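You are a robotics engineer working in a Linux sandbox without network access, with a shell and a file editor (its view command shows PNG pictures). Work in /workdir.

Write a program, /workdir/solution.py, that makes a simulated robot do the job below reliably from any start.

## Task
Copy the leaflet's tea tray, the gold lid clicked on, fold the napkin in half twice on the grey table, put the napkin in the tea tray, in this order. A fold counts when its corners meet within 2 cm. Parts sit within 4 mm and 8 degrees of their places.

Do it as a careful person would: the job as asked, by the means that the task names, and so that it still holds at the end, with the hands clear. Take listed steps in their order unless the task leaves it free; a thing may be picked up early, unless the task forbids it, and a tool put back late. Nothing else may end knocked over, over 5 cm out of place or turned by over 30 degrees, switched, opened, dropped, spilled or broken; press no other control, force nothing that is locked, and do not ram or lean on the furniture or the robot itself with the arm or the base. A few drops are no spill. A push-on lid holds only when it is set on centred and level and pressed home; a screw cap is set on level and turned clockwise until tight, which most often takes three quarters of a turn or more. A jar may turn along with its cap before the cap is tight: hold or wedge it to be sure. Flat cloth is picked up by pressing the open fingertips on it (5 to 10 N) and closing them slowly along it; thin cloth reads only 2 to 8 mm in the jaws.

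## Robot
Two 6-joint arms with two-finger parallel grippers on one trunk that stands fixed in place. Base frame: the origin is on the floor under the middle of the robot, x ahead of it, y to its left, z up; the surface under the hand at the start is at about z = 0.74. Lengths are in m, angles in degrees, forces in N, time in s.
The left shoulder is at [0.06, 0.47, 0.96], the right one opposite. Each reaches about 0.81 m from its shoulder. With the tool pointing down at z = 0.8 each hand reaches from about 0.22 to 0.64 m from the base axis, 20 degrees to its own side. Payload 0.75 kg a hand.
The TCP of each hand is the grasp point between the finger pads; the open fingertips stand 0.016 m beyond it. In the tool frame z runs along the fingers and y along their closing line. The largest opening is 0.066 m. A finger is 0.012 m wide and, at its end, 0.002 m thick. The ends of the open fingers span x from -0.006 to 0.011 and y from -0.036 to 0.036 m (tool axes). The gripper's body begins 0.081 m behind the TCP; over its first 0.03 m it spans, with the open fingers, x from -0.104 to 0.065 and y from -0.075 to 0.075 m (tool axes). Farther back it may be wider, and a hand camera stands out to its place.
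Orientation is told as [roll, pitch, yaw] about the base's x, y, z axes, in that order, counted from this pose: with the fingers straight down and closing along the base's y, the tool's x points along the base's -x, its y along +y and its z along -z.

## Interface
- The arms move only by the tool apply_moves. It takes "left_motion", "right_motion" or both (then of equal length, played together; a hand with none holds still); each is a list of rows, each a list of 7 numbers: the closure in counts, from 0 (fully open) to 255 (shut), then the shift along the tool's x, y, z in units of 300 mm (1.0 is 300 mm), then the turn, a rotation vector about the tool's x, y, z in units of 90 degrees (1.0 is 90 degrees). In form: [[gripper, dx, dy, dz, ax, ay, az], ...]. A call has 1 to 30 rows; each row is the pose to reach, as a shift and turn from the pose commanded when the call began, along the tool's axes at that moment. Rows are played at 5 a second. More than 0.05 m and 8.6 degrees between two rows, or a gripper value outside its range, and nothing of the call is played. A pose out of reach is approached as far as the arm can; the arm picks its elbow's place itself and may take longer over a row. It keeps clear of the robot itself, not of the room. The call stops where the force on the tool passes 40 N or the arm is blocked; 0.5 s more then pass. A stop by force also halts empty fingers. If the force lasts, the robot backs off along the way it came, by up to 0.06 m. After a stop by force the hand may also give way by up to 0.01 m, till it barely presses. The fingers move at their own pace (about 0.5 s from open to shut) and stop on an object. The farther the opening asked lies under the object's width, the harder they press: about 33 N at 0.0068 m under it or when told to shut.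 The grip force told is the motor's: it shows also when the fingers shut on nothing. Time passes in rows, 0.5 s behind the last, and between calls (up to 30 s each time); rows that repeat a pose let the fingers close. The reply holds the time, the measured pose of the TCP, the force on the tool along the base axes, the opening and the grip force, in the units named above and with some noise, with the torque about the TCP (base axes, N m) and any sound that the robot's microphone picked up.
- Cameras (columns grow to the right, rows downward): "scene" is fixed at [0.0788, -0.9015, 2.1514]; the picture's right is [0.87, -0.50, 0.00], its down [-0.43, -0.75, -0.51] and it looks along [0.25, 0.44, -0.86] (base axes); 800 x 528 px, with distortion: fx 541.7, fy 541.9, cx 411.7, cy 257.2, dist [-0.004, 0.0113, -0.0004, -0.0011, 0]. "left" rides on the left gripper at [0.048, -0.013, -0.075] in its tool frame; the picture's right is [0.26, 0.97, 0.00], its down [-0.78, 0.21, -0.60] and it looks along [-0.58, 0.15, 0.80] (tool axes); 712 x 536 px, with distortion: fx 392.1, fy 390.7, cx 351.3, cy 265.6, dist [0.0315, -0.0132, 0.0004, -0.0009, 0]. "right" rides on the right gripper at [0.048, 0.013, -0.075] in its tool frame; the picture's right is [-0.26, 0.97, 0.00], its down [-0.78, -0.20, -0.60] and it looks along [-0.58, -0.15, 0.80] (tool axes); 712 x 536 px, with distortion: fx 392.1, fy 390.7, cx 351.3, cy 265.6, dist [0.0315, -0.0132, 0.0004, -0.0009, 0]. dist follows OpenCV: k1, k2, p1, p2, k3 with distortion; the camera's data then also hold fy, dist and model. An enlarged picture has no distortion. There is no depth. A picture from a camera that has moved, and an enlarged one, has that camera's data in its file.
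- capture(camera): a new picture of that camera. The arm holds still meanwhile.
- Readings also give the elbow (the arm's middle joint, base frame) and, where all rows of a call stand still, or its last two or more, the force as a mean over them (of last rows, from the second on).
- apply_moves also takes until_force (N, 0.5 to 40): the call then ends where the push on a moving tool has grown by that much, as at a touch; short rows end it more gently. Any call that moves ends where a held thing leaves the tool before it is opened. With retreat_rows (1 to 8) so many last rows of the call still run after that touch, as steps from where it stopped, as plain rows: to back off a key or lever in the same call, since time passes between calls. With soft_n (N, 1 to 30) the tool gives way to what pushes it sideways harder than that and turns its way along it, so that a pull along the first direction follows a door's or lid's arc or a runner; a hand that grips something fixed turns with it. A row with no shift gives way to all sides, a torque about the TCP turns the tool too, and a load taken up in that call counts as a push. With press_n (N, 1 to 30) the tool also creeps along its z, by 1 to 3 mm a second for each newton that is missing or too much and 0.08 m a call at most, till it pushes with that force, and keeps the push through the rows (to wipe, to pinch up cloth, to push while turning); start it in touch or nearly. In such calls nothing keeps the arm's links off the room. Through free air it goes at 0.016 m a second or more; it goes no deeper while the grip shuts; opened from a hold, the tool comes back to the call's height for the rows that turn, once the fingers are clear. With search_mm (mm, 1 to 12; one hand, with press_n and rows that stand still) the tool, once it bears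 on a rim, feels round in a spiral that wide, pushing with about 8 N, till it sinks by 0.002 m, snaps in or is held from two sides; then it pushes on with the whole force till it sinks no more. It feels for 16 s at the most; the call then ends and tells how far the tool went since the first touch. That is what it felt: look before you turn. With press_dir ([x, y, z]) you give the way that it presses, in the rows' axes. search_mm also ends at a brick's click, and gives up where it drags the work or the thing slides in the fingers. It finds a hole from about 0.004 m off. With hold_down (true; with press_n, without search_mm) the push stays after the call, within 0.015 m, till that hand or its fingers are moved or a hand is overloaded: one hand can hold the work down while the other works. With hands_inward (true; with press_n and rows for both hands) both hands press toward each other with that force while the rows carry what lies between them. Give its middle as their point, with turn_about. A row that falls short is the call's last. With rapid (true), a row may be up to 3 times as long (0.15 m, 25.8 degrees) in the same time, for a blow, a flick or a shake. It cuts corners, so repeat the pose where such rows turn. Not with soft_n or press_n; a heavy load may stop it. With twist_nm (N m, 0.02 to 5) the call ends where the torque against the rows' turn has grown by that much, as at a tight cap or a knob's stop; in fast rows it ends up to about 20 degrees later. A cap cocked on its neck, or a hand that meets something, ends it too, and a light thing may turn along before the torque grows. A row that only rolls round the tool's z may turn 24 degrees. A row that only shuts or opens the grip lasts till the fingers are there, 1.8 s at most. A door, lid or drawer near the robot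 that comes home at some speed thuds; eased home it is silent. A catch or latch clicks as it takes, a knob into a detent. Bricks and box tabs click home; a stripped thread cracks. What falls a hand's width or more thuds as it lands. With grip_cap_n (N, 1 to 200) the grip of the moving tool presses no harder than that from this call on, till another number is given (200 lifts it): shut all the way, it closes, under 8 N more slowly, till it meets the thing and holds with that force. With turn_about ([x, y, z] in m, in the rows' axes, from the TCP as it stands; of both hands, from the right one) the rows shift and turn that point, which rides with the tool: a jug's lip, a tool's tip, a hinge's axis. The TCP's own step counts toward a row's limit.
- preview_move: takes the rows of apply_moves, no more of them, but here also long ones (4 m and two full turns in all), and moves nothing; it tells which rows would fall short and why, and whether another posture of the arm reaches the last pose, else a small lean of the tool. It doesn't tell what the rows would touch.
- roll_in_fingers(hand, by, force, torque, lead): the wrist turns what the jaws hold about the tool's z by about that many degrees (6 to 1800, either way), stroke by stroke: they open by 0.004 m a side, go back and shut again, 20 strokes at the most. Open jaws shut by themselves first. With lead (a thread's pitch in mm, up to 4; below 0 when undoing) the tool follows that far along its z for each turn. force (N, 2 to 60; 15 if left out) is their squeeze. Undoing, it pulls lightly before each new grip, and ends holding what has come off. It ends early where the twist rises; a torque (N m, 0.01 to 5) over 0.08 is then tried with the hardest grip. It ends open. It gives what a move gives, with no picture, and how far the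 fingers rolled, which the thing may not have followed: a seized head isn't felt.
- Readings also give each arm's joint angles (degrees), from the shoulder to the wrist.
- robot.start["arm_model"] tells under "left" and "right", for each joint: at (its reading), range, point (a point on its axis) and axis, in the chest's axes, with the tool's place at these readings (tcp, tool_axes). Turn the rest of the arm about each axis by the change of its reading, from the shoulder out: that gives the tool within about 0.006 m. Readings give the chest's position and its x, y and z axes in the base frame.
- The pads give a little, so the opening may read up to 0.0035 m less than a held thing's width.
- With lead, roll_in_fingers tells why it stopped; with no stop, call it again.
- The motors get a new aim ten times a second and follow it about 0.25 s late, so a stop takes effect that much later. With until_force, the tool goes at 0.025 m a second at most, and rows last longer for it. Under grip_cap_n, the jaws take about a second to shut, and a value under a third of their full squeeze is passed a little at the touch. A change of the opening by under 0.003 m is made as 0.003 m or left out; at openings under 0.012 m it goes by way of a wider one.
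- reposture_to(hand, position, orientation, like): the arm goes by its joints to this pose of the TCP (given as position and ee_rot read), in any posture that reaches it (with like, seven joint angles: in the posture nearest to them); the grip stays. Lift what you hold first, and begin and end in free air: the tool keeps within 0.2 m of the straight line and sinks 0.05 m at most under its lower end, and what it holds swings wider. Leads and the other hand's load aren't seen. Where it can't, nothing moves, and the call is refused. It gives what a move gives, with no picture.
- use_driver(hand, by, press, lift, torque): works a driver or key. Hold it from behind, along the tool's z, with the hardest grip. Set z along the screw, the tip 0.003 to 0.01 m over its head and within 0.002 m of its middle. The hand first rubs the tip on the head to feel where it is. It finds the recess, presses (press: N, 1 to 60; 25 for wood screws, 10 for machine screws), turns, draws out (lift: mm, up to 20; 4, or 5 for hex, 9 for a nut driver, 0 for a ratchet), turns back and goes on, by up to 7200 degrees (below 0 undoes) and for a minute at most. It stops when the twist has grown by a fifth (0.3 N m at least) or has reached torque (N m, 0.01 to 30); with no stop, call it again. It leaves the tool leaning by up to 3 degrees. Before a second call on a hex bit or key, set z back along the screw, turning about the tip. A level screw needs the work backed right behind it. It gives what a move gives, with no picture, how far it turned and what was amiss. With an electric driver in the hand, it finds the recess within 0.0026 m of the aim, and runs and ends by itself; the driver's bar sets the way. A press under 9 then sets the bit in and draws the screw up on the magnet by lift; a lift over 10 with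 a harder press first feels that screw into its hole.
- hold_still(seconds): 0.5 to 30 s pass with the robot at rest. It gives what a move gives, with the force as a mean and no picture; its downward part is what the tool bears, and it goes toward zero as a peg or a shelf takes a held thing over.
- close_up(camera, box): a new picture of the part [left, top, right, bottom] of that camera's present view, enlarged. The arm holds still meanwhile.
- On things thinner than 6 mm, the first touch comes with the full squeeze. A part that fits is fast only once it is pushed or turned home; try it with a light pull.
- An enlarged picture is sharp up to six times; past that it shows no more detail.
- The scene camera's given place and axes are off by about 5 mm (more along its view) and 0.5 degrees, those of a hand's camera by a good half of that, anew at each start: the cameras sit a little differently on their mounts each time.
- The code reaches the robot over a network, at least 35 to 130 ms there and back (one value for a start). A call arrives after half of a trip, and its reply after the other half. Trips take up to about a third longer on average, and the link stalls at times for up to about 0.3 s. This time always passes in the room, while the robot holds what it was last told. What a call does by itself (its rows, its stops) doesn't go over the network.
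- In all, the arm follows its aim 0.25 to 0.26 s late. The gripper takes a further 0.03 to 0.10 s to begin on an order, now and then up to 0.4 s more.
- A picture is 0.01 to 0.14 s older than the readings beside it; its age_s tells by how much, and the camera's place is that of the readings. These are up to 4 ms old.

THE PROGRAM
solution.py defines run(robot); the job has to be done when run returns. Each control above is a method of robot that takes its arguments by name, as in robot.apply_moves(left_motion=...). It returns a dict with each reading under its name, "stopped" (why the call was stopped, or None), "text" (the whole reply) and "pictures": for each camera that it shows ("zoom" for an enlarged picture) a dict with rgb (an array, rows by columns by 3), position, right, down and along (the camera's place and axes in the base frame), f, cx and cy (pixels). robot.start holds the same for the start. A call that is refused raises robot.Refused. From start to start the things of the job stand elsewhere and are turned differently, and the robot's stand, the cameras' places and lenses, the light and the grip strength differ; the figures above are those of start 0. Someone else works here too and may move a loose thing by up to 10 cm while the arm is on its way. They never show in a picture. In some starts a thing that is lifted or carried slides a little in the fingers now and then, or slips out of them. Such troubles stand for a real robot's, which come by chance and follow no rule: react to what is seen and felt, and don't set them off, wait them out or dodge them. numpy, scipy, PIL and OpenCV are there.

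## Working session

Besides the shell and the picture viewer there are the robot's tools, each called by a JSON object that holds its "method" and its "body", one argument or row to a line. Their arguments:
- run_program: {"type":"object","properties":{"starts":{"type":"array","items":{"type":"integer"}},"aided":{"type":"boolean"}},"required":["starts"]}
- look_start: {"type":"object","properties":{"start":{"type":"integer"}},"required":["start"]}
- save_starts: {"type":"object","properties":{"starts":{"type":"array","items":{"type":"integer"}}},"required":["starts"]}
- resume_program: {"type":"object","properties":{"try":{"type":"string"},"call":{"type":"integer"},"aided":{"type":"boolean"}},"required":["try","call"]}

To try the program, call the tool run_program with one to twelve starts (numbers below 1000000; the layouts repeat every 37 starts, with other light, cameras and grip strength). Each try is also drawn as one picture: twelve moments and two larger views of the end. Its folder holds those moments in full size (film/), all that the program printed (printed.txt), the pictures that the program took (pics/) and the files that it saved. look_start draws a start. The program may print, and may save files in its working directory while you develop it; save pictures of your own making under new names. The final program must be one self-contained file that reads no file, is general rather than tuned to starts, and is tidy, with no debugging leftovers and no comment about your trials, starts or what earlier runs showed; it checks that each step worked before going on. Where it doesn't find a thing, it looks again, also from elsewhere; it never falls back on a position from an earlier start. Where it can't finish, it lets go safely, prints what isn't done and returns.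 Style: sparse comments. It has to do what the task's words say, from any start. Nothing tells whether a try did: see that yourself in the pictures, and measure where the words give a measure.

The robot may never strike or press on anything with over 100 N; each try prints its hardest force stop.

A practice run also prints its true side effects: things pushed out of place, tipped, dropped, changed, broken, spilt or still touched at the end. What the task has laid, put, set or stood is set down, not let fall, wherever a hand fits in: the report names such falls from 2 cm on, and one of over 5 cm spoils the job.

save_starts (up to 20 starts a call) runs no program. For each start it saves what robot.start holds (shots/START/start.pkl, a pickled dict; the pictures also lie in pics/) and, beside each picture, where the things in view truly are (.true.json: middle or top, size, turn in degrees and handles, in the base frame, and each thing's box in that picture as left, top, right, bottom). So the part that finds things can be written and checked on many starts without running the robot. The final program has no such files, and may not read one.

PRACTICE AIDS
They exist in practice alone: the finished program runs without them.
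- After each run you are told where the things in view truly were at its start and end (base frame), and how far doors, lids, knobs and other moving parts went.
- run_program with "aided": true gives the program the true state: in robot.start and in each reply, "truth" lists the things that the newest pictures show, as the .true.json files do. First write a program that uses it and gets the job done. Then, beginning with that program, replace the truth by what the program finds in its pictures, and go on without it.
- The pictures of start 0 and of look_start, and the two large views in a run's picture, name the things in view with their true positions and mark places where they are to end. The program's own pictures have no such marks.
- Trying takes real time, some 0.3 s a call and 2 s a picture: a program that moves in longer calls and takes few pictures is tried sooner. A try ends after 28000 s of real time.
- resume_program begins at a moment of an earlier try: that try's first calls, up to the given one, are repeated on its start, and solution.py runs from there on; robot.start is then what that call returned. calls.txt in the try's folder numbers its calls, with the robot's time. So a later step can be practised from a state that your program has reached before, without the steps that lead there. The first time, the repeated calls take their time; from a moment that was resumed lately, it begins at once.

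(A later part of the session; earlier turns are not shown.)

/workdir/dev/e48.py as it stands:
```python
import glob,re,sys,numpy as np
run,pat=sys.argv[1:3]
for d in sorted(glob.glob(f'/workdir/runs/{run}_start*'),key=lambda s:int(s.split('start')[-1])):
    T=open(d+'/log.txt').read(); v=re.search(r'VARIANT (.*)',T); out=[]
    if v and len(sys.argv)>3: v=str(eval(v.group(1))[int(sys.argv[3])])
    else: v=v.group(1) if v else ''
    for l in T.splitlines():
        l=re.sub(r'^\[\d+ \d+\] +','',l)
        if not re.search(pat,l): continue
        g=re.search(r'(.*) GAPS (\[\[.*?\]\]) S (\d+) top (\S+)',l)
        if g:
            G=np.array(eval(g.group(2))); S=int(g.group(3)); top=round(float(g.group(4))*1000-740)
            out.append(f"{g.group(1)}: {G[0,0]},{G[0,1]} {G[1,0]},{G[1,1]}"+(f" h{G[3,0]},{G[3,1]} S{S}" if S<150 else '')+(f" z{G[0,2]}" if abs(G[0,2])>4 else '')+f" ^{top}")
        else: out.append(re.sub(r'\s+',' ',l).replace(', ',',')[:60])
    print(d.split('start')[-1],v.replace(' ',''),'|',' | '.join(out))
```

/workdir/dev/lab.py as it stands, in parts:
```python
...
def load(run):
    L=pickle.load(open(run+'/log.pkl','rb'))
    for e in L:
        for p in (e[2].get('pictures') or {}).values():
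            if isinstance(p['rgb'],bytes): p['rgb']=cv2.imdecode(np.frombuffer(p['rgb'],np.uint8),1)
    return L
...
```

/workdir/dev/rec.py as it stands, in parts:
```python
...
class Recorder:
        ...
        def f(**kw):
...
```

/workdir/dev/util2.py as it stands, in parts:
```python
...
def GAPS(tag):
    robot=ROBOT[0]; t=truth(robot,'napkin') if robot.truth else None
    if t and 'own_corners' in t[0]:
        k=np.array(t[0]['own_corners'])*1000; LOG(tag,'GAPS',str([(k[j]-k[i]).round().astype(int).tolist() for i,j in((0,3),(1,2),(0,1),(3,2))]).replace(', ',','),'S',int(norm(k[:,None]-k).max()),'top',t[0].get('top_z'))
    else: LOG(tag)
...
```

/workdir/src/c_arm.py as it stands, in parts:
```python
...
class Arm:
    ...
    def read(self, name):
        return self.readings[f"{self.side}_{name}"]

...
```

{"method": "run_program", "body": {
  "starts": [1,2,3,4,6,7,9,15,16,22,32,33],
  "aided": true
}}

```text
start 1: the program ran to its end; ended at 687 s after 430 calls; force stops 0; side effects: none; picture: runs/054_start1/film.png
truly, at the start (base frame, m): small tea cup middle [0.45, 0.443, 0.767], turned 89.0 degrees; small tea cup middle [0.293, 0.442, 0.767], turned -104.0 degrees; honey pot middle [0.683, 0.26, 0.777], turned -140.0 degrees; honey pot lid middle [0.335, 0.311, 0.754], turned 45.0 degrees; tea caddy middle [0.466, 0.29, 0.773], turned -171.0 degrees; tea strainer middle [0.65, 0.438, 0.754], turned -165.0 degrees; caddy lid middle [0.455, 0.526, 0.748], turned -155.0 degrees; napkin middle [0.441, 0.017, 0.74], its own corners [[0.267, 0.197, 0.741], [0.265, -0.146, 0.741], [0.606, -0.156, 0.741], [0.609, 0.188, 0.741]], 100% lying open; grey table top [0.535, 0.01, 0.74], turned -90.0 degrees; tea tray top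 [0.346, -0.335, 0.746], turned -90.0 degrees; tea tray middle [0.39, -0.335, 0.749], turned -90.0 degrees
truly, at the end (base frame, m): small tea cup middle [0.503, -0.23, 0.773], turned 3.0 degrees; small tea cup middle [0.503, -0.3, 0.773], turned -164.0 degrees; honey pot middle [0.503, -0.37, 0.783], turned 179.0 degrees; honey pot lid middle [0.502, -0.369, 0.827], turned -37.0 degrees; tea caddy middle [0.504, -0.44, 0.779], turned 151.0 degrees; tea strainer middle [0.504, -0.23, 0.788], turned 132.0 degrees; caddy lid middle [0.504, -0.44, 0.81], turned 32.0 degrees; napkin middle [0.352, -0.278, 0.751], its own corners [[0.246, -0.236, 0.747], [0.264, -0.207, 0.747], [0.265, -0.198, 0.747], [0.278, -0.197, 0.748]], 26% lying open; grey table top [0.535, 0.01, 0.74], turned -90.0 degrees; tea tray top [0.347, -0.335, 0.746], turned -90.0 degrees; tea tray middle [0.39, -0.335, 0.749], turned -90.0 degrees; tea tray leaflet middle [0.739, -0.223, 0.873], turned -95.0 degrees

start 2: the program ran to its end; ended at 704 s after 458 calls; force stops 0; side effects: none; picture: runs/054_start2/film.png
truly, at the start (base frame, m): small tea cup middle [0.376, 0.501, 0.767], turned -77.0 degrees; small tea cup middle [0.468, 0.392, 0.767], turned -79.0 degrees; honey pot middle [0.574, 0.545, 0.777], turned 7.0 degrees; honey pot lid middle [0.324, 0.42, 0.754], turned -87.0 degrees; tea caddy middle [0.556, 0.453, 0.773], turned -166.0 degrees; tea strainer middle [0.587, 0.344, 0.754], turned -97.0 degrees; caddy lid middle [0.474, 0.514, 0.748], turned 51.0 degrees; napkin middle [0.531, 0.079, 0.74], its own corners [[0.354, 0.256, 0.741], [0.358, -0.087, 0.741], [0.699, -0.091, 0.741], [0.696, 0.253, 0.741]], 100% lying open; grey table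 top [0.635, 0.06, 0.74], turned -90.0 degrees; tea tray top [0.447, -0.285, 0.746], turned -90.0 degrees
truly, at the end (base frame, m): small tea cup middle [0.603, -0.25, 0.773], turned -87.0 degrees; small tea cup middle [0.603, -0.18, 0.773], turned -148.0 degrees; honey pot middle [0.603, -0.32, 0.783], turned -42.0 degrees; honey pot lid middle [0.605, -0.32, 0.827], turned -102.0 degrees; tea caddy middle [0.604, -0.389, 0.779], turned 150.0 degrees; tea strainer middle [0.604, -0.18, 0.788], turned -140.0 degrees; caddy lid middle [0.604, -0.389, 0.81], turned 22.0 degrees; napkin middle [0.443, -0.228, 0.751], its own corners [[0.349, -0.143, 0.758], [0.383, -0.149, 0.747], [0.391, -0.142, 0.746], [0.377, -0.142, 0.746]], 27% lying open; grey table top [0.635, 0.06, 0.74], turned -90.0 degrees; tea tray top [0.447, -0.285, 0.746], turned -90.0 degrees; tea tray middle [0.49, -0.285, 0.749], turned -90.0 degrees; tea tray leaflet middle [0.847, -0.243, 0.873], turned -85.0 degrees

start 3: the program ran to its end; ended at 676 s after 404 calls; force stops 1, the hardest at 40 N; side effects: none; picture: runs/054_start3/film.png
truly, at the start (base frame, m): small tea cup middle [0.355, 0.424, 0.767], turned 147.0 degrees; small tea cup middle [0.724, 0.394, 0.767], turned -26.0 degrees; honey pot middle [0.401, 0.257, 0.777], turned 48.0 degrees; honey pot lid middle [0.29, 0.315, 0.754], turned 36.0 degrees; tea caddy middle [0.505, 0.362, 0.773], turned -80.0 degrees; tea strainer middle [0.555, 0.264, 0.754], turned 81.0 degrees; caddy lid middle [0.588, 0.389, 0.748], turned -131.0 degrees; napkin middle [0.469, -0.021, 0.74], its own corners [[0.261, 0.118, 0.741], [0.332, -0.218, 0.741], [0.667, -0.155, 0.741], [0.597, 0.182, 0.741]], 100%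 lying open; grey table top [0.585, -0.04, 0.74], turned -90.0 degrees; tea tray top [0.396, -0.385, 0.746], turned -90.0 degrees; tea tray middle [0.44, -0.385, 0.749], turned -90.0 degrees
truly, at the end (base frame, m): small tea cup middle [0.553, -0.35, 0.773], turned 88.0 degrees; small tea cup middle [0.553, -0.28, 0.773], turned -119.0 degrees; honey pot middle [0.553, -0.42, 0.783], turned 17.0 degrees; honey pot lid middle [0.551, -0.421, 0.827], turned -36.0 degrees; tea caddy middle [0.553, -0.491, 0.779], turned 122.0 degrees; tea strainer middle [0.554, -0.28, 0.788], turned 25.0 degrees; caddy lid middle [0.553, -0.491, 0.81], turned 74.0 degrees; napkin middle [0.393, -0.336, 0.75], its own corners [[0.307, -0.25, 0.747], [0.329, -0.243, 0.747], [0.328, -0.243, 0.748], [0.334, -0.244, 0.749]], 27% lying open; grey table top [0.585, -0.04, 0.74], turned -90.0 degrees; tea tray top [0.396, -0.385, 0.746], turned -90.0 degrees; tea tray middle [0.44, -0.385, 0.749], turned -90.0 degrees; tea tray leaflet middle [0.771, -0.389, 0.873], turned -82.0 degrees

start 4: the program ran to its end; ended at 760 s after 449 calls; force stops 0; side effects: none; picture: runs/054_start4/film.png
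truly, at the start (base frame, m): small tea cup middle [0.398, 0.4, 0.767], turned 113.0 degrees; small tea cup middle [0.311, 0.298, 0.767], turned 18.0 degrees; honey pot middle [0.644, 0.407, 0.777], turned -55.0 degrees; honey pot lid middle [0.52, 0.493, 0.754], turned 40.0 degrees; tea caddy middle [0.635, 0.294, 0.773], turned -142.0 degrees; tea strainer middle [0.335, 0.542, 0.754], turned 78.0 degrees; caddy lid middle [0.407, 0.282, 0.748], turned 143.0 degrees; napkin middle [0.491, 0.022, 0.74], its own corners [[0.293, 0.175, 0.741], [0.34, -0.165, 0.741], [0.679, -0.125, 0.744], [0.632, 0.215, 0.741]], 100% lying open; grey table top [0.585, 0.01, 0.74], turned -90.0 degrees; tea tray top [0.396, -0.335, 0.746], turned -90.0 degrees; tea tray middle [0.44, -0.335, 0.749], turned -90.0 degrees
truly, at the end (base frame, m): small tea cup middle [0.553, -0.3, 0.773], turned 48.0 degrees; small tea cup middle [0.553, -0.23, 0.773], turned -34.0 degrees; honey pot middle [0.553, -0.37, 0.783], turned -125.0 degrees; honey pot lid middle [0.552, -0.37, 0.827], turned -77.0 degrees; tea caddy middle [0.552, -0.44, 0.779], turned 53.0 degrees; tea strainer middle [0.554, -0.23, 0.788], turned -66.0 degrees; caddy lid middle [0.552, -0.44, 0.81], turned 0.0 degrees; napkin middle [0.398, -0.27, 0.751], its own corners [[0.304, -0.199, 0.762], [0.323, -0.193, 0.746], [0.329, -0.192, 0.747], [0.329, -0.192, 0.748]], 25% lying open; grey table top [0.585, 0.01, 0.74], turned -90.0 degrees; tea tray top [0.396, -0.335, 0.746], turned -90.0 degrees; tea tray middle [0.44, -0.335, 0.749], turned -90.0 degrees; tea tray leaflet middle [0.79, -0.255, 0.873], turned -82.0 degrees

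start 6: the program ran to its end; ended at 700 s after 432 calls; force stops 0; side effects: none; picture: runs/054_start6/film.png
truly, at the start (base frame, m): small tea cup middle [0.439, 0.49, 0.767], turned 136.0 degrees; small tea cup middle [0.44, 0.367, 0.767], turned 85.0 degrees; honey pot middle [0.538, 0.397, 0.777], turned -128.0 degrees; honey pot lid middle [0.505, 0.241, 0.754], turned -75.0 degrees; tea caddy middle [0.678, 0.195, 0.773], turned -123.0 degrees; tea strainer middle [0.661, 0.328, 0.754], turned 150.0 degrees; caddy lid middle [0.342, 0.22, 0.748], turned -1.0 degrees; napkin middle [0.44, -0.038, 0.74], its own corners [[0.256, 0.131, 0.741], [0.274, -0.212, 0.741], [0.615, -0.201, 0.741], [0.597, 0.142, 0.741]], 100% lying open; grey table top [0.585, -0.04, 0.74], turned -90.0 degrees; tea tray top [0.396, -0.385, 0.746], turned -90.0 degrees; tea tray middle [0.44, -0.385, 0.749], turned -90.0 degrees
truly, at the end (base frame, m): small tea cup middle [0.556, -0.372, 0.773], turned 70.0 degrees; small tea cup middle [0.553, -0.302, 0.773], turned 9.0 degrees; honey pot middle [0.559, -0.442, 0.783], turned -176.0 degrees; honey pot lid middle [0.559, -0.442, 0.827], turned -153.0 degrees; tea caddy middle [0.561, -0.512, 0.779], turned 101.0 degrees; tea strainer middle [0.554, -0.302, 0.788], turned 96.0 degrees; caddy lid middle [0.561, -0.512, 0.81], turned -127.0 degrees; napkin middle [0.398, -0.336, 0.753], its own corners [[0.327, -0.252, 0.777], [0.318, -0.275, 0.747], [0.334, -0.274, 0.759], [0.343, -0.253, 0.77]], 24% lying open; tea tray top [0.401, -0.414, 0.746], turned -87.0 degrees; tea tray middle [0.445, -0.412, 0.749], turned -87.0 degrees; tea tray leaflet middle [0.777, -0.391, 0.873], turned -89.0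 degrees

start 7: the program ran to its end; ended at 705 s after 426 calls; force stops 0; side effects: none; picture: runs/054_start7/film.png
truly, at the start (base frame, m): small tea cup middle [0.307, 0.452, 0.767], turned 35.0 degrees; small tea cup middle [0.304, 0.292, 0.767], turned 98.0 degrees; honey pot middle [0.392, 0.229, 0.777], turned -123.0 degrees; honey pot lid middle [0.592, 0.488, 0.754], turned -135.0 degrees; tea caddy middle [0.544, 0.266, 0.773], turned 165.0 degrees; tea strainer middle [0.727, 0.196, 0.754], turned 29.0 degrees; caddy lid middle [0.471, 0.4, 0.748], turned -94.0 degrees; napkin middle [0.442, -0.002, 0.74], its own corners [[0.258, 0.167, 0.741], [0.276, -0.175, 0.741], [0.617, -0.165, 0.741], [0.599, 0.179, 0.741]], 100% lying open; grey table top [0.585, -0.04, 0.74], turned -90.0 degrees; tea tray top [0.397, -0.385, 0.746], turned -90.0 degrees
truly, at the end (base frame, m): small tea cup middle [0.553, -0.35, 0.773], turned -19.0 degrees; small tea cup middle [0.553, -0.28, 0.773], turned 36.0 degrees; honey pot middle [0.553, -0.42, 0.783], turned -149.0 degrees; honey pot lid middle [0.553, -0.421, 0.827], turned 112.0 degrees; tea caddy middle [0.553, -0.49, 0.779], turned 20.0 degrees; tea strainer middle [0.553, -0.28, 0.788], turned -52.0 degrees; caddy lid middle [0.553, -0.49, 0.81], turned 104.0 degrees; napkin middle [0.403, -0.327, 0.749], its own corners [[0.297, -0.27, 0.747], [0.322, -0.251, 0.747], [0.322, -0.25, 0.748], [0.318, -0.246, 0.749]], 29% lying open; grey table top [0.585, -0.04, 0.74], turned -90.0 degrees; tea tray top [0.397, -0.385, 0.746], turned -90.0 degrees; tea tray middle [0.44, -0.385, 0.749], turned -90.0 degrees; tea tray leaflet middle [0.795, -0.294, 0.873], turned -88.0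 degrees
the cup is not where it was

start 9: the program ran to its end; ended at 449 s after 246 calls; force stops 0; side effects: none; picture: runs/054_start9/film.png
truly, at the start (base frame, m): small tea cup middle [0.493, 0.512, 0.767], turned 127.0 degrees; small tea cup middle [0.356, 0.419, 0.767], turned -88.0 degrees; honey pot middle [0.713, 0.247, 0.777], turned -156.0 degrees; honey pot lid middle [0.328, 0.567, 0.754], turned 166.0 degrees; tea caddy middle [0.652, 0.445, 0.773], turned -178.0 degrees; caddy lid middle [0.389, 0.323, 0.748], turned -42.0 degrees; napkin middle [0.45, 0.069, 0.74], its own corners [[0.26, 0.232, 0.741], [0.29, -0.109, 0.741], [0.63, -0.088, 0.741], [0.601, 0.255, 0.741]], 100% lying open; grey table top [0.585, 0.06, 0.74], turned -90.0 degrees; tea tray top [0.397, -0.285, 0.746], turned -90.0 degrees; tea tray middle [0.44, -0.285, 0.749], turned -90.0 degrees
truly, at the end (base frame, m): small tea cup middle [0.553, -0.25, 0.773], turned 101.0 degrees; small tea cup middle [0.553, -0.18, 0.773], turned -162.0 degrees; honey pot middle [0.658, 0.129, 0.767], turned 168.0 degrees; honey pot lid middle [0.328, 0.567, 0.754], turned 166.0 degrees; tea caddy middle [0.652, 0.445, 0.773], turned -178.0 degrees; tea strainer middle [0.554, -0.179, 0.788], turned 75.0 degrees; caddy lid middle [0.389, 0.323, 0.748], turned -42.0 degrees; napkin middle [0.45, 0.069, 0.74], its own corners [[0.26, 0.232, 0.741], [0.29, -0.109, 0.741], [0.63, -0.088, 0.741], [0.601, 0.255, 0.741]], 100% lying open; grey table top [0.585, 0.06, 0.74], turned -90.0 degrees; tea tray top [0.397, -0.285, 0.746], turned -90.0 degrees; tea tray middle [0.44, -0.285, 0.749], turned -90.0 degrees; tea tray leaflet middle [0.772, -0.297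, 0.873], turned -79.0 degrees
the honey pot slipped out
Not done: laying the tea tray, the first fold, the second fold, putting the napkin in the tray, because the honey pot was not found standing on the table.

start 15: the program ran to its end; ended at 726 s after 435 calls; force stops 0; side effects: none; picture: runs/054_start15/film.png
truly, at the start (base frame, m): small tea cup middle [0.392, 0.23, 0.767], turned -96.0 degrees; small tea cup middle [0.29, 0.298, 0.767], turned 159.0 degrees; honey pot middle [0.406, 0.132, 0.777], turned 159.0 degrees; honey pot lid middle [0.604, 0.371, 0.754], turned -117.0 degrees; tea caddy middle [0.672, 0.124, 0.773], turned -24.0 degrees; tea strainer middle [0.711, 0.234, 0.754], turned 169.0 degrees; caddy lid middle [0.409, 0.405, 0.748], turned 97.0 degrees; napkin middle [0.464, -0.121, 0.74], its own corners [[0.282, 0.051, 0.741], [0.296, -0.292, 0.741], [0.637, -0.286, 0.741], [0.624, 0.057, 0.741]], 100% lying open; grey table top [0.585, -0.14, 0.74], turned -90.0 degrees; tea tray top [0.397, -0.485, 0.746], turned -90.0 degrees
truly, at the end (base frame, m): small tea cup middle [0.553, -0.381, 0.773], turned -169.0 degrees; small tea cup middle [0.553, -0.451, 0.773], turned 33.0 degrees; honey pot middle [0.553, -0.521, 0.783], turned 43.0 degrees; honey pot lid middle [0.553, -0.522, 0.827], turned 129.0 degrees; tea caddy middle [0.553, -0.592, 0.779], turned 178.0 degrees; tea strainer middle [0.554, -0.382, 0.789], turned 131.0 degrees; caddy lid middle [0.553, -0.592, 0.81], turned -67.0 degrees; napkin middle [0.395, -0.43, 0.751], its own corners [[0.316, -0.362, 0.754], [0.32, -0.347, 0.747], [0.318, -0.343, 0.747], [0.326, -0.343, 0.748]], 26% lying open; grey table top [0.585, -0.14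, 0.74], turned -90.0 degrees; tea tray top [0.397, -0.486, 0.746], turned -90.0 degrees; tea tray middle [0.44, -0.486, 0.749], turned -90.0 degrees; tea tray leaflet middle [0.767, -0.383, 0.873], turned -95.0 degrees

start 16: the program ran to its end; ended at 683 s after 417 calls; force stops 0; side effects: none; picture: runs/054_start16/film.png
truly, at the start (base frame, m): small tea cup middle [0.307, 0.38, 0.767], turned -22.0 degrees; small tea cup middle [0.323, 0.23, 0.767], turned -64.0 degrees; honey pot middle [0.636, 0.319, 0.777], turned 143.0 degrees; honey pot lid middle [0.441, 0.389, 0.754], turned 112.0 degrees; tea caddy middle [0.475, 0.15, 0.773], turned -110.0 degrees; tea strainer middle [0.645, 0.187, 0.754], turned 139.0 degrees; caddy lid middle [0.349, 0.123, 0.748], turned -102.0 degrees; napkin middle [0.499, -0.122, 0.74], its own corners [[0.338, 0.07, 0.741], [0.312, -0.272, 0.741], [0.651, -0.306, 0.744], [0.678, 0.037, 0.741]], 100% lying open; grey table top [0.585, -0.14, 0.74], turned -90.0 degrees; tea tray top [0.396, -0.485, 0.746], turned -90.0 degrees
truly, at the end (base frame, m): small tea cup middle [0.553, -0.45, 0.773], turned -78.0 degrees; small tea cup middle [0.553, -0.38, 0.773], turned -142.0 degrees; honey pot middle [0.553, -0.521, 0.783], turned -26.0 degrees; honey pot lid middle [0.553, -0.521, 0.827], turned -10.0 degrees; tea caddy middle [0.552, -0.59, 0.779], turned 102.0 degrees; tea strainer middle [0.553, -0.381, 0.789], turned 79.0 degrees; caddy lid middle [0.552, -0.59, 0.81], turned 126.0 degrees; napkin middle [0.397, -0.435, 0.751], its own corners [[0.287, -0.394, 0.747], [0.309, -0.368, 0.747], [0.311, -0.351, 0.747], [0.319, -0.358, 0.748]], 28% lying open; grey table top [0.585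, -0.14, 0.74], turned -90.0 degrees; tea tray top [0.396, -0.485, 0.746], turned -90.0 degrees; tea tray middle [0.44, -0.485, 0.749], turned -90.0 degrees; tea tray leaflet middle [0.735, -0.496, 0.873], turned -88.0 degrees

start 22: the program ran to its end; ended at 742 s after 469 calls; force stops 0; side effects: none; picture: runs/054_start22/film.png
truly, at the start (base frame, m): small tea cup middle [0.642, 0.381, 0.767], turned 125.0 degrees; small tea cup middle [0.474, 0.231, 0.767], turned 109.0 degrees; honey pot middle [0.365, 0.254, 0.777], turned 150.0 degrees; honey pot lid middle [0.418, 0.502, 0.754], turned 115.0 degrees; tea caddy middle [0.449, 0.35, 0.773], turned 29.0 degrees; tea strainer middle [0.672, 0.205, 0.754], turned 98.0 degrees; caddy lid middle [0.369, 0.42, 0.748], turned -178.0 degrees; napkin middle [0.467, -0.017, 0.74], its own corners [[0.279, 0.148, 0.741], [0.304, -0.194, 0.741], [0.645, -0.176, 0.741], [0.621, 0.167, 0.741]], 100% lying open; grey table top [0.585, -0.04, 0.74], turned -90.0 degrees; tea tray top [0.396, -0.385, 0.746], turned -90.0 degrees; tea tray middle [0.44, -0.385, 0.749], turned -90.0 degrees
truly, at the end (base frame, m): small tea cup middle [0.553, -0.35, 0.773], turned 61.0 degrees; small tea cup middle [0.553, -0.28, 0.773], turned 44.0 degrees; honey pot middle [0.553, -0.421, 0.783], turned 131.0 degrees; honey pot lid middle [0.552, -0.421, 0.827], turned -6.0 degrees; tea caddy middle [0.554, -0.491, 0.779], turned -125.0 degrees; tea strainer middle [0.553, -0.28, 0.788], turned 53.0 degrees; caddy lid middle [0.554, -0.491, 0.81], turned 21.0 degrees; napkin middle [0.398, -0.337, 0.75], its own corners [[0.295, -0.277, 0.747], [0.316, -0.269, 0.747], [0.317, -0.25, 0.747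], [0.3, -0.284, 0.747]], 29% lying open; grey table top [0.585, -0.04, 0.74], turned -90.0 degrees; tea tray top [0.396, -0.385, 0.746], turned -90.0 degrees; tea tray middle [0.44, -0.385, 0.749], turned -90.0 degrees; tea tray leaflet middle [0.776, -0.276, 0.873], turned -80.0 degrees
the cup slipped out
the strainer slipped out

start 32: the program ran to its end; ended at 755 s after 441 calls; force stops 0; side effects: none; picture: runs/054_start32/film.png
truly, at the start (base frame, m): small tea cup middle [0.402, 0.509, 0.767], turned -119.0 degrees; small tea cup middle [0.301, 0.354, 0.767], turned 41.0 degrees; honey pot middle [0.391, 0.393, 0.777], turned 104.0 degrees; honey pot lid middle [0.31, 0.511, 0.754], turned 91.0 degrees; tea caddy middle [0.339, 0.261, 0.773], turned -91.0 degrees; tea strainer middle [0.531, 0.33, 0.754], turned 43.0 degrees; caddy lid middle [0.489, 0.425, 0.748], turned -92.0 degrees; napkin middle [0.406, 0.032, 0.74], its own corners [[0.197, 0.17, 0.741], [0.27, -0.166, 0.741], [0.605, -0.1, 0.741], [0.533, 0.235, 0.741]], 100% lying open; grey table top [0.535, 0.01, 0.74], turned -90.0 degrees; tea tray top [0.347, -0.335, 0.746], turned -90.0 degrees; tea tray middle [0.39, -0.335, 0.749], turned -90.0 degrees
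truly, at the end (base frame, m): small tea cup middle [0.503, -0.3, 0.773], turned 164.0 degrees; small tea cup middle [0.503, -0.23, 0.773], turned -20.0 degrees; honey pot middle [0.503, -0.37, 0.783], turned 51.0 degrees; honey pot lid middle [0.503, -0.369, 0.827], turned -24.0 degrees; tea caddy middle [0.503, -0.44, 0.779], turned -117.0 degrees; tea strainer middle [0.503, -0.231, 0.788], turned -11.0 degrees; caddy lid middle [0.503, -0.44, 0.81], turned 108.0 degrees; napkin middle [0.336, -0.271, 0.751], its own corners [[0.243, -0.192, 0.749], [0.257, -0.203, 0.747], [0.258, -0.194, 0.747], [0.262, -0.192, 0.747]], 25% lying open; grey table top [0.535, 0.01, 0.74], turned -90.0 degrees; tea tray top [0.347, -0.335, 0.746], turned -90.0 degrees; tea tray middle [0.39, -0.335, 0.749], turned -90.0 degrees; tea tray leaflet middle [0.751, -0.276, 0.873], turned -92.0 degrees

start 33: the program ran to its end; ended at 712 s after 448 calls; force stops 0; side effects: none; picture: runs/054_start33/film.png
truly, at the start (base frame, m): small tea cup middle [0.326, 0.377, 0.767], turned 106.0 degrees; small tea cup middle [0.505, 0.335, 0.767], turned 66.0 degrees; honey pot middle [0.315, 0.278, 0.777], turned 33.0 degrees; honey pot lid middle [0.676, 0.231, 0.754], turned -45.0 degrees; tea caddy middle [0.484, 0.147, 0.773], turned -126.0 degrees; tea strainer middle [0.645, 0.14, 0.754], turned 88.0 degrees; caddy lid middle [0.358, 0.124, 0.748], turned -90.0 degrees; napkin middle [0.482, -0.096, 0.74], its own corners [[0.305, 0.081, 0.741], [0.309, -0.263, 0.741], [0.65, -0.265, 0.741], [0.646, 0.078, 0.741]], 100% lying open; grey table top [0.585, -0.14, 0.74], turned -90.0 degrees; tea tray top [0.397, -0.485, 0.746], turned -90.0 degrees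; tea tray middle [0.44, -0.485, 0.749], turned -90.0 degrees
truly, at the end (base frame, m): small tea cup middle [0.553, -0.45, 0.773], turned 59.0 degrees; small tea cup middle [0.553, -0.38, 0.773], turned -24.0 degrees; honey pot middle [0.553, -0.52, 0.783], turned -105.0 degrees; honey pot lid middle [0.553, -0.52, 0.827], turned -139.0 degrees; tea caddy middle [0.553, -0.591, 0.779], turned 103.0 degrees; tea strainer middle [0.553, -0.38, 0.789], turned 47.0 degrees; caddy lid middle [0.553, -0.591, 0.81], turned 150.0 degrees; napkin middle [0.396, -0.422, 0.752], its own corners [[0.32, -0.342, 0.75], [0.315, -0.342, 0.747], [0.338, -0.342, 0.747], [0.343, -0.342, 0.748]], 24% lying open; grey table top [0.585, -0.14, 0.74], turned -90.0 degrees; tea tray top [0.397, -0.485, 0.746], turned -90.0 degrees; tea tray middle [0.44, -0.485, 0.749], turned -90.0 degrees; tea tray leaflet middle [0.756, -0.457, 0.873], turned -87.0 degrees
```

```bash
cd /workdir; python dev/e48.py 054 "FOLD 1|FOLD 2|3 laid|IN TRAY" | cut -c1-260
```

```text
1 [0.01,0,0.014,0.05] | FOLD 1: 2,-10 7,-9 ^16 | FOLD 2: 21,2 3,13 h-14,-2 S22 ^30 | 3 laid: 25,42 0,8 h-13,-2 S51 z-16 ^72 | IN TRAY: 27,43 1,9 h-12,-2 S53 z-16 ^40 | IN TRAY: 32,39 1,9 h-13,-1 S50 ^40
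2 [0.006,22,0.009,0.05] | FOLD 1: 2,-12 5,-11 ^15 | FOLD 2: 14,0 6,21 h10,2 S26 ^24 | 3 laid: 26,9 5,17 h13,2 S40 ^51 | IN TRAY: 26,8 4,17 h13,2 S40 ^40 | IN TRAY: 28,1 8,7 h14,0 S43 z-12 ^40
3 [0.01,0,0.009,0.05] | FOLD 1: 6,-7 3,-7 ^14 | FOLD 2: 16,1 -3,15 h-2,-1 S22 ^30 | 3 laid: 25,18 -2,0 h-7,2 S30 ^49 | IN TRAY: 25,17 -2,0 h-7,2 S30 ^30 | IN TRAY: 27,6 -1,0 h-6,1 S27 ^31
4 [0.006,0,0.014,0.04] | FOLD 1: 4,-8 4,-8 ^15 | FOLD 2: 20,4 3,10 h-1,-3 S20 ^29 | 3 laid: 25,21 6,6 h0,0 S32 ^62 | IN TRAY: 25,17 6,7 h0,1 S30 ^46 | IN TRAY: 25,7 6,1 h0,0 S29 z-14 ^46
6 [0.006,0,0.009,0.04] | FOLD 1: 3,-9 4,-8 ^15 | FOLD 2: 17,1 4,15 h-1,-1 S19 ^32 | 3 laid: 16,3 2,5 h-10,1 S16 ^54 | IN TRAY: 17,3 2,4 h-10,0 S17 ^44 | IN TRAY: 16,-1 16,1 h-9,-21 S40 z-7 ^47
7 [0.01,0,0.009,0.04] | FOLD 1: 8,-8 4,-7 ^14 | FOLD 2: 16,5 -3,4 h3,-6 S22 ^24 | 3 laid: 18,25 -1,1 h4,-3 S31 ^45 | IN TRAY: 18,25 -1,2 h4,-2 S31 ^30 | IN TRAY: 21,24 0,1 h4,-4 S32 ^29
9 [0.01,0,0.014,0.05] | 
15 [0.01,0,0.009,0.04] | FOLD 1: 5,-8 3,-6 ^14 | FOLD 2: 4,-5 -5,14 h-3,1 S19 ^27 | 3 laid: 8,25 -2,10 h-8,4 S29 ^50 | IN TRAY: 8,24 -2,11 h-8,3 S27 ^35 | IN TRAY: 10,19 -2,4 h-8,0 S22 z-6 ^33
16 [0.006,0,0.014,0.05] | FOLD 1: 2,-9 3,-9 ^15 | FOLD 2: 19,1 4,14 h-5,0 S19 ^32 | 3 laid: 25,41 0,16 h-8,7 S53 z-15 ^76 | IN TRAY: 25,40 0,16 h-8,7 S52 z-16 ^47 | IN TRAY: 32,36 2,17 h-8,7 S49 ^47
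22 [0.006,0,0.009,0.04] | FOLD 1: 1,-10 2,-8 ^17 | FOLD 2: 1,-19 2,19 h22,28 S35 ^30 | 3 laid: 2,2 1,19 h16,36 S42 ^40 | IN TRAY: 4,0 1,19 h16,36 S41 ^31 | IN TRAY: 5,-7 1,19 h17,34 S38 ^30
32 [0.006,22,0.014,0.05] | FOLD 1: 6,-8 6,-8 ^15 | FOLD 2: 19,-1 -7,16 h-7,1 S24 ^37 | 3 laid: 19,1 -1,17 h-5,-2 S23 ^59 | IN TRAY: 19,0 0,17 h-4,-2 S24 ^37 | IN TRAY: 19,0 1,9 h-4,-2 S19 ^29
33 [0.01,0,0.014,0.05] | FOLD 1: 3,-9 3,-8 ^15 | FOLD 2: 20,3 18,17 h6,-2 S26 ^30 | 3 laid: 24,11 23,6 h-5,1 S28 ^55 | IN TRAY: 24,6 23,6 h-4,1 S27 ^43 | IN TRAY: 23,0 23,0 h-5,0 S28 ^42
```

```bash
cd /workdir; python dev/e48.py 054 "FOLD 2|3 pinched|3 before|3 laid" | cut -c1-230; grep -h "PINCH 3\|crease edge" runs/054_start{1,2,3,4,6,7,15,16,22,32,33}/log.txt | sed 's/\[.*\] *//' | tr '\n' ';'; echo; tail -22 runs/054_start6/log.txt | cut -c1-160; python dev/sq.py dev/n119.jpg "IN TRAY" 054
```

```text
1 [0.01,0,0.014,0.05] | FOLD 2: 21,2 3,13 h-14,-2 S22 ^30 | 3 pinched: 21,6 3,13 h-13,-3 S22 ^39 | 3 before: 29,37 2,13 h-13,-3 S47 ^84 | 3 laid: 25,42 0,8 h-13,-2 S51 z-16 ^72
2 [0.006,22,0.009,0.05] | FOLD 2: 14,0 6,21 h10,2 S26 ^24 | 3 pinched: 15,0 6,20 h11,2 S26 ^44 | 3 before: 19,1 7,20 h10,1 S29 ^64 | 3 laid: 26,9 5,17 h13,2 S40 ^51
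3 [0.01,0,0.009,0.05] | FOLD 2: 16,1 -3,15 h-2,-1 S22 ^30 | 3 pinched: 15,2 -4,15 h-1,-1 S22 ^43 | 3 before: 20,14 -2,10 h-2,0 S24 ^61 | 3 laid: 25,18 -2,0 h-7,2 S30 ^49
4 [0.006,0,0.014,0.04] | FOLD 2: 20,4 3,10 h-1,-3 S20 ^29 | 3 pinched: 20,9 2,10 h0,-2 S21 ^57 | 3 before: 23,13 4,12 h0,0 S26 ^75 | 3 laid: 25,21 6,6 h0,0 S32 ^62
6 [0.006,0,0.009,0.04] | FOLD 2: 17,1 4,15 h-1,-1 S19 ^32 | 3 pinched: 18,5 2,14 h-2,-2 S18 ^46 | 3 before: 17,5 2,13 h-6,1 S17 ^62 | 3 laid: 16,3 2,5 h-10,1 S16 ^54
7 [0.01,0,0.009,0.04] | FOLD 2: 16,5 -3,4 h3,-6 S22 ^24 | 3 pinched: 16,8 -3,4 h4,-5 S23 ^27 | 3 before: 17,19 -3,4 h4,-3 S27 ^55 | 3 laid: 18,25 -1,1 h4,-3 S31 ^45
9 [0.01,0,0.014,0.05] | 
15 [0.01,0,0.009,0.04] | FOLD 2: 4,-5 -5,14 h-3,1 S19 ^27 | 3 pinched: 3,0 -4,15 h-4,2 S15 ^32 | 3 before: 8,21 -3,15 h-4,3 S24 ^58 | 3 laid: 8,25 -2,10 h-8,4 S29 ^50
16 [0.006,0,0.014,0.05] | FOLD 2: 19,1 4,14 h-5,0 S19 ^32 | 3 pinched: 18,5 3,15 h-5,0 S18 ^37 | 3 before: 27,36 1,16 h-5,4 S45 ^90 | 3 laid: 25,41 0,16 h-8,7 S53 z-15 ^76
22 [0.006,0,0.009,0.04] | FOLD 2: 1,-19 2,19 h22,28 S35 ^30 | 3 pinched: 4,-13 -1,19 h18,31 S35 ^35 | 3 before: 4,-2 -1,19 h16,35 S38 ^56 | 3 laid: 2,2 1,19 h16,36 S42 ^40
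32 [0.006,22,0.014,0.05] | FOLD 2: 19,-1 -7,16 h-7,1 S24 ^37 | 3 pinched: 19,0 -7,17 h-6,-1 S26 ^37 | 3 before: 19,0 -8,17 h-6,-1 S27 ^74 | 3 laid: 19,1 -1,17 h-5,-2 S23 ^59
33 [0.01,0,0.014,0.05] | FOLD 2: 20,3 18,17 h6,-2 S26 ^30 | 3 pinched: 20,4 19,17 h6,-3 S26 ^44 | 3 before: 22,8 21,15 h0,1 S25 ^65 | 3 laid: 24,11 23,6 h-5,1 S28 ^55
crease edge 21;PINCH 3 0.006;crease edge 19;PINCH 3 0.0059;crease edge 26;PINCH 3 0.0099;crease edge 24;PINCH 3 0.0095;crease edge 26;PINCH 3 0.0065;crease edge 24;PINCH 3 0.0055;crease edge 34;PINCH 3 0.0023;crease edge 25;PINCH 3 0.0088;crease edge 22;PINCH 3 0.0075;crease edge 30;PINCH 3 0.0082;crease edge 26;PINCH 3 0.0048;
[376 590]    call 376 STOPPED stopped in row 3 (left hand): the held thing left the tool; the commanded pose is now the measured one
[379 598] 2 pinched GAPS [[-1,-9,0],[2,-3,0],[-8,-307,0],[-5,-301,0]] S 310 top 0.764
[379 598]   notch [ 7.  7. -6. -6. -6.  2.  5.] [0.0027, 0.0053] [[0.4, -2.7], [1.7, 1.2]]
[384 605] 2 hang0 GAPS [[18,-3,-5],[1,2,-8],[12,-36,1],[-5,-31,-2]] S 37 top 0.947
[387 612] 2 laid GAPS [[18,4,0],[3,18,0],[14,-14,0],[-1,0,0]] S 19 top 0.784
[389 614] 2 down GAPS [[18,1,0],[4,14,0],[12,-15,0],[-2,-2,0]] S 19 top 0.769
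[396 630]   square [181. 177.] [[302.0, -18.0], [470.0, -14.0], [482.0, 132.0], [304.0, 152.0]]
[396 630] FOLD 2 GAPS [[17,1,0],[4,15,0],[12,-15,0],[-1,-1,0]] S 19 top 0.772
[398 632]     tray fit 0.87 175 [-0.3  0.   0.2]
[399 635]   crease edge 26
[400 635]   edge right -5.8
[407 652] PINCH 3 0.0065
[408 652] 3 pinched GAPS [[18,5,0],[2,14,0],[14,-11,0],[-2,-2,0]] S 18 top 0.786
[412 660] 3 before GAPS [[17,5,1],[2,13,0],[9,-7,0],[-6,1,-1]] S 17 top 0.802
[414 667] 3 laid GAPS [[16,3,1],[2,5,0],[4,-1,0],[-10,1,-1]] S 16 top 0.794
[420 678]   in tray [15. 42.] [-26. -62.] [176. 175.] 0
[420 678] IN TRAY GAPS [[17,3,1],[2,4,0],[5,-1,0],[-10,0,-1]] S 17 top 0.784
[423 686]   slide [[6.5, 71.3]]
[424 689]   slide [[-2.4, 10.8]]
[425 690]   slide [[-0.7, 1.1]]
[428 696]   in tray [ 25. 106.] [-18.  -5.] [174. 172.] 0
[428 696] IN TRAY GAPS [[16,-1,-7],[16,1,12],[-9,-23,-30],[-9,-21,-11]] S 40 top 0.787
```

View /workdir/dev/n119.jpg

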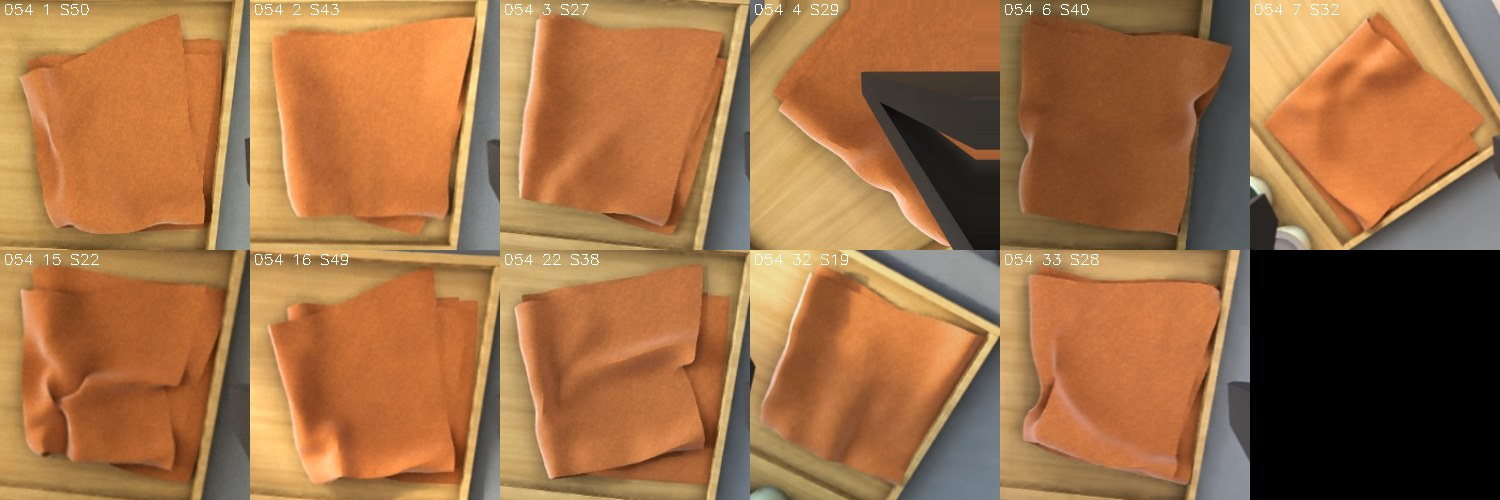

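```bash
cd /workdir; spec=""; for s in 1 16 15 7 32 6; do a=$(grep "edge right" runs/054_start$s/log.txt | tail -1 | sed 's/\[\([0-9]*\).*/\1/'); b=$(grep "3 pinched" runs/054_start$s/log.txt | tail -1 | sed 's/\[\([0-9]*\).*/\1/');  c=$(grep "3 before" runs/054_start$s/log.txt | tail -1 | sed 's/\[\([0-9]*\).*/\1/'); spec="$spec 054_$s:$a,$b,$c"; done; echo $spec; python dev/pk.py dev/n120.jpg 6 330 130,60,580,400 $spec
```

```text
054_1:399,406,410 054_16:384,392,397 054_15:404,412,417 054_7:391,398,402 054_32:407,415,419 054_6:400,408,412
18
```

View /workdir/dev/n120.jpg

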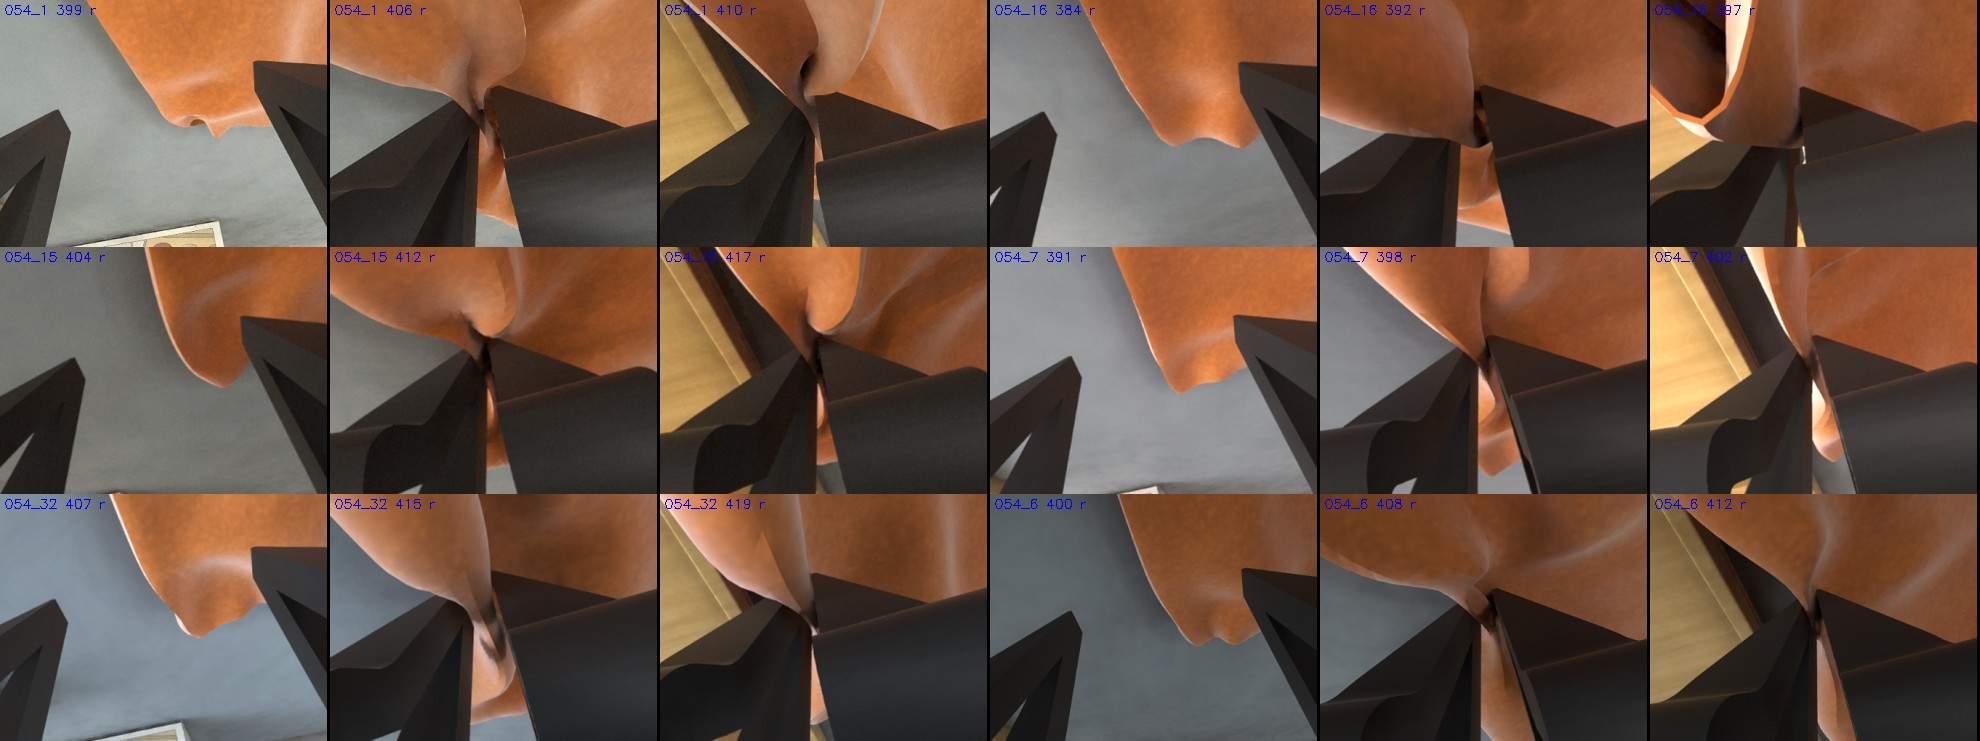

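```bash
cd /workdir; cat > dev/e53.py <<'EOF'
import pickle,re,sys,glob,numpy as np
for run in sys.argv[1:]:
  for d in sorted(glob.glob(f'/workdir/runs/{run}_start*')):
    T=open(d+'/log.txt').read()
    m=re.findall(r'\[(\d+) \d+\] 3 pinched GAPS (\S+)',T); b=re.findall(r'\[(\d+) \d+\] 3 laid GAPS (\S+)',T); f=re.findall(r'FOLD 2 GAPS (\S+)',T)
    if not m or not b: continue
    n,n2=int(m[-1][0]),int(b[-1][0]); L=pickle.load(open(d+'/log.pkl','rb'))
    ops=[(e[2]['right_opening'],e[2]['right_position'][2],e[2]['right_finger_force']) for e in L if e[0]=='apply_moves' and n-3<=e[2]['n']<=n2]
    dm=np.array(eval(b[-1][1]))[0]-np.array(eval(f[-1]))[0]
    v=re.findall('VARIANT (.*)',T)
    print(d[14:],v[0].replace(' ','')[-22:] if v else '','dmg',dm[:2],' '.join('%.1f@%d'%(o*1000,(z-.74)*1000) for o,z,F in ops))
EOF
python dev/e53.py 054 053 052 050
```

```text
054_start1 [0.01,0,0.014,0.05] dmg [ 4 40] 66.0@19 65.7@19 6.0@19 2.1@36 2.1@47 2.1@48 2.1@34
054_start15 [0.01,0,0.009,0.04] dmg [ 4 30] 59.8@21 59.8@20 2.3@21 2.2@36 2.2@48 2.2@48 2.2@48 2.3@33
054_start16 [0.006,0,0.014,0.05] dmg [ 6 40] 65.8@19 65.5@19 8.8@20 2.3@34 2.3@46 2.3@50 2.3@50 2.3@39
054_start2 [0.006,22,0.009,0.05] dmg [12  9] 65.5@18 65.8@18 5.9@18 3.4@34 3.4@45 3.4@49 3.4@37
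054_start22 [0.006,0,0.009,0.04] dmg [ 1 21] 59.8@19 59.5@19 7.5@20 3.1@34 3.1@46 3.1@49 3.1@36
054_start3 [0.01,0,0.009,0.05] dmg [ 9 17] 66.0@19 66.0@19 9.9@20 9.2@35 9.2@47 9.2@49 9.2@36
054_start32 [0.006,22,0.014,0.05] dmg [0 2] 66.0@19 66.0@19 8.2@19 2.4@34 2.4@47 2.4@49 2.4@36
054_start33 [0.01,0,0.014,0.05] dmg [4 8] 66.0@20 65.8@19 4.8@20 3.2@36 3.2@47 3.2@49 3.2@48 3.2@35
054_start4 [0.006,0,0.014,0.04] dmg [ 5 17] 60.1@18 60.1@18 9.5@19 2.9@34 2.9@45 2.9@48 3.1@36
054_start6 [0.006,0,0.009,0.04] dmg [-1  2] 60.0@17 59.8@17 6.5@17 2.4@33 2.4@44 2.4@45 2.4@39
054_start7 [0.01,0,0.009,0.04] dmg [ 2 20] 59.9@21 59.9@21 5.5@22 2.9@37 2.9@49 2.9@50 2.9@34
053_start12 ,(40,9),('X',12,30,0)) dmg [4 2] 29.6@18 7.5@18 1.2@36 1.2@45 1.2@47 1.2@35
053_start123 ,(40,9),('P',50,14,0)) dmg [-1  7] 65.9@20 7.8@20 4.8@33 4.8@46 4.8@48 4.9@32
053_start160 ,(40,4),('X',12,50,0)) dmg [-5 39] 50.0@18 3.2@18 1.8@35 1.8@45 1.8@47 1.8@34
053_start197 (55,6),('P',30,22,30)) dmg [1 4] 51.8@20 4.7@20 4.0@36 4.0@47 4.0@47 4.0@34
053_start234 ,(40,9),('X',20,50,0)) dmg [ 1 18] 50.2@18 4.8@18 1.7@35 1.7@45 1.7@47 1.7@34
053_start271 (40,4),('P',15,20,25)) dmg [ 0 -1] 35.0@20 5.9@21 0.0@33 0.0@47 0.0@47 0.0@33
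053_start308 ,(55,6),('X',28,40,0)) dmg [-12  21] 40.0@18 4.3@18 1.8@35 1.8@45 1.8@47 1.8@35
053_start345 ,(40,9),('P',50,14,0)) dmg [-1  4] 65.8@20 7.2@20 2.7@35 2.7@47 2.7@47 2.7@33
053_start382 ,(40,4),('X',16,40,0)) dmg [ 5 -3] 40.0@18 8.1@18 2.2@35 2.2@44 2.2@46 2.2@34
053_start419 (55,6),('P',35,20,22)) dmg [3 4] 54.6@20 2.4@20 2.4@36 2.4@47 2.4@47 2.4@34
053_start49 (40,4),('P',22,20,22)) dmg [3 3] 41.1@20 7.0@21 2.0@35 2.0@47 2.0@47 2.0@32
053_start86 ,(55,6),('X',20,30,0)) dmg [0 5] 29.9@17 7.1@17 0.0@32 0.0@45 0.0@47 0.0@34
052_start12 (7,5,10,0,12) dmg [10 25] 31.9@20 31.9@20 1.4@20 1.4@35 1.4@47 1.4@46 1.4@33
052_start123 (11,5,25,40,18) dmg [ 7 18] 37.9@20 37.5@20 2.0@20 1.7@34 1.7@47 1.7@45 1.7@33
052_start160 (11,7.5,10,0,24) dmg [12 25] 43.9@20 43.9@20 6.1@20 1.8@34 1.8@47 1.8@47 1.8@33
052_start197 (11,10,25,0,12) dmg [ 9 21] 31.9@20 31.6@19 6.5@20 1.5@34 1.5@47 1.5@47 1.5@33
052_start234 (11,7.5,25,40,12) dmg [ 6 18] 31.9@20 31.9@19 1.7@20 1.4@35 1.4@47 1.4@45 1.4@33
052_start271 (11,12,10,40,18) dmg [0 3] 37.8@20 37.8@19 4.5@20 0.0@34 0.0@46 0.0@47 0.0@33
052_start308 (16,5,10,0,18) dmg [ 2 11] 37.8@20 37.4@20 1.8@20 1.8@32 1.8@47 1.8@47 1.8@33
052_start382 (16,10,25,40,24) dmg [ 9 34] 43.7@21 43.4@20 2.0@20 2.0@34 2.0@47 2.0@44 2.0@33
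052_start419 (16,7.5,25,0,24) dmg [ 4 17] 43.8@20 43.7@20 7.7@21 2.7@35 2.7@47 2.7@46 2.7@32
052_start49 (7,7.5,25,0,18) dmg [ 9 12] 37.4@20 37.4@20 3.7@20 1.8@35 1.8@47 1.8@47 1.8@33
052_start86 (7,10,10,40,24) dmg [-2  5] 43.9@20 43.9@20 8.2@20 1.7@33 1.7@46 1.7@44 1.7@33
050_start12 (2,8.5,16,86,0) dmg [-2  4] 53.9@20 54.2@20 5.2@21 2.3@36 2.3@47 2.3@47 2.6@33
050_start123 (6,7,12,86,0) dmg [ 1 16] 50.3@20 50.1@20 2.2@20 2.0@35 2.0@47 2.0@47 2.0@33
050_start160 (2,7,12,60,1) dmg [-6  1] 50.0@20 50.0@20 10.4@21 2.9@36 2.9@47 2.9@47 2.9@33
050_start197 (10,7,12,86,0) dmg [1 7] 50.2@20 49.9@20 7.7@21 3.7@36 3.7@47 3.7@46 3.7@33
050_start234 (6,8.5,12,60,1) dmg [ 8 21] 49.9@20 49.9@20 11.0@20 10.8@36 10.8@47 10.8@47 10.8@33
050_start271 (10,8.5,16,60,0) dmg [3 6] 54.0@20 53.8@20 8.1@21 2.2@33 2.2@47 2.2@47 2.2@32
050_start308 (6,7,16,86,0) dmg [ 5 13] 54.0@20 54.0@20 5.8@21 2.5@36 2.5@48 2.5@48 2.5@35
050_start345 (2,8.5,12,86,0) dmg [14 21] 50.2@20 50.3@20 6.0@21 2.0@33 2.0@47 2.0@48 2.0@33
050_start382 (10,7,16,60,0) dmg [5 6] 54.0@20 54.0@20 11.8@20 11.2@36 11.2@46 11.2@48 11.2@33
050_start419 (6,8.5,12,86,0) dmg [-1  3] 50.1@20 50.3@20 2.7@21 2.4@36 2.4@48 2.4@46 2.4@33
050_start49 (6,8.5,16,60,0) dmg [ 6 14] 53.9@20 53.7@20 8.8@21 2.6@34 2.6@47 2.6@47 2.6@33
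050_start86 (10,8.5,16,86,0) dmg [ 3 12] 54.1@20 53.7@20 10.5@20 10.5@35 10.5@47 10.2@48 10.5@32
```

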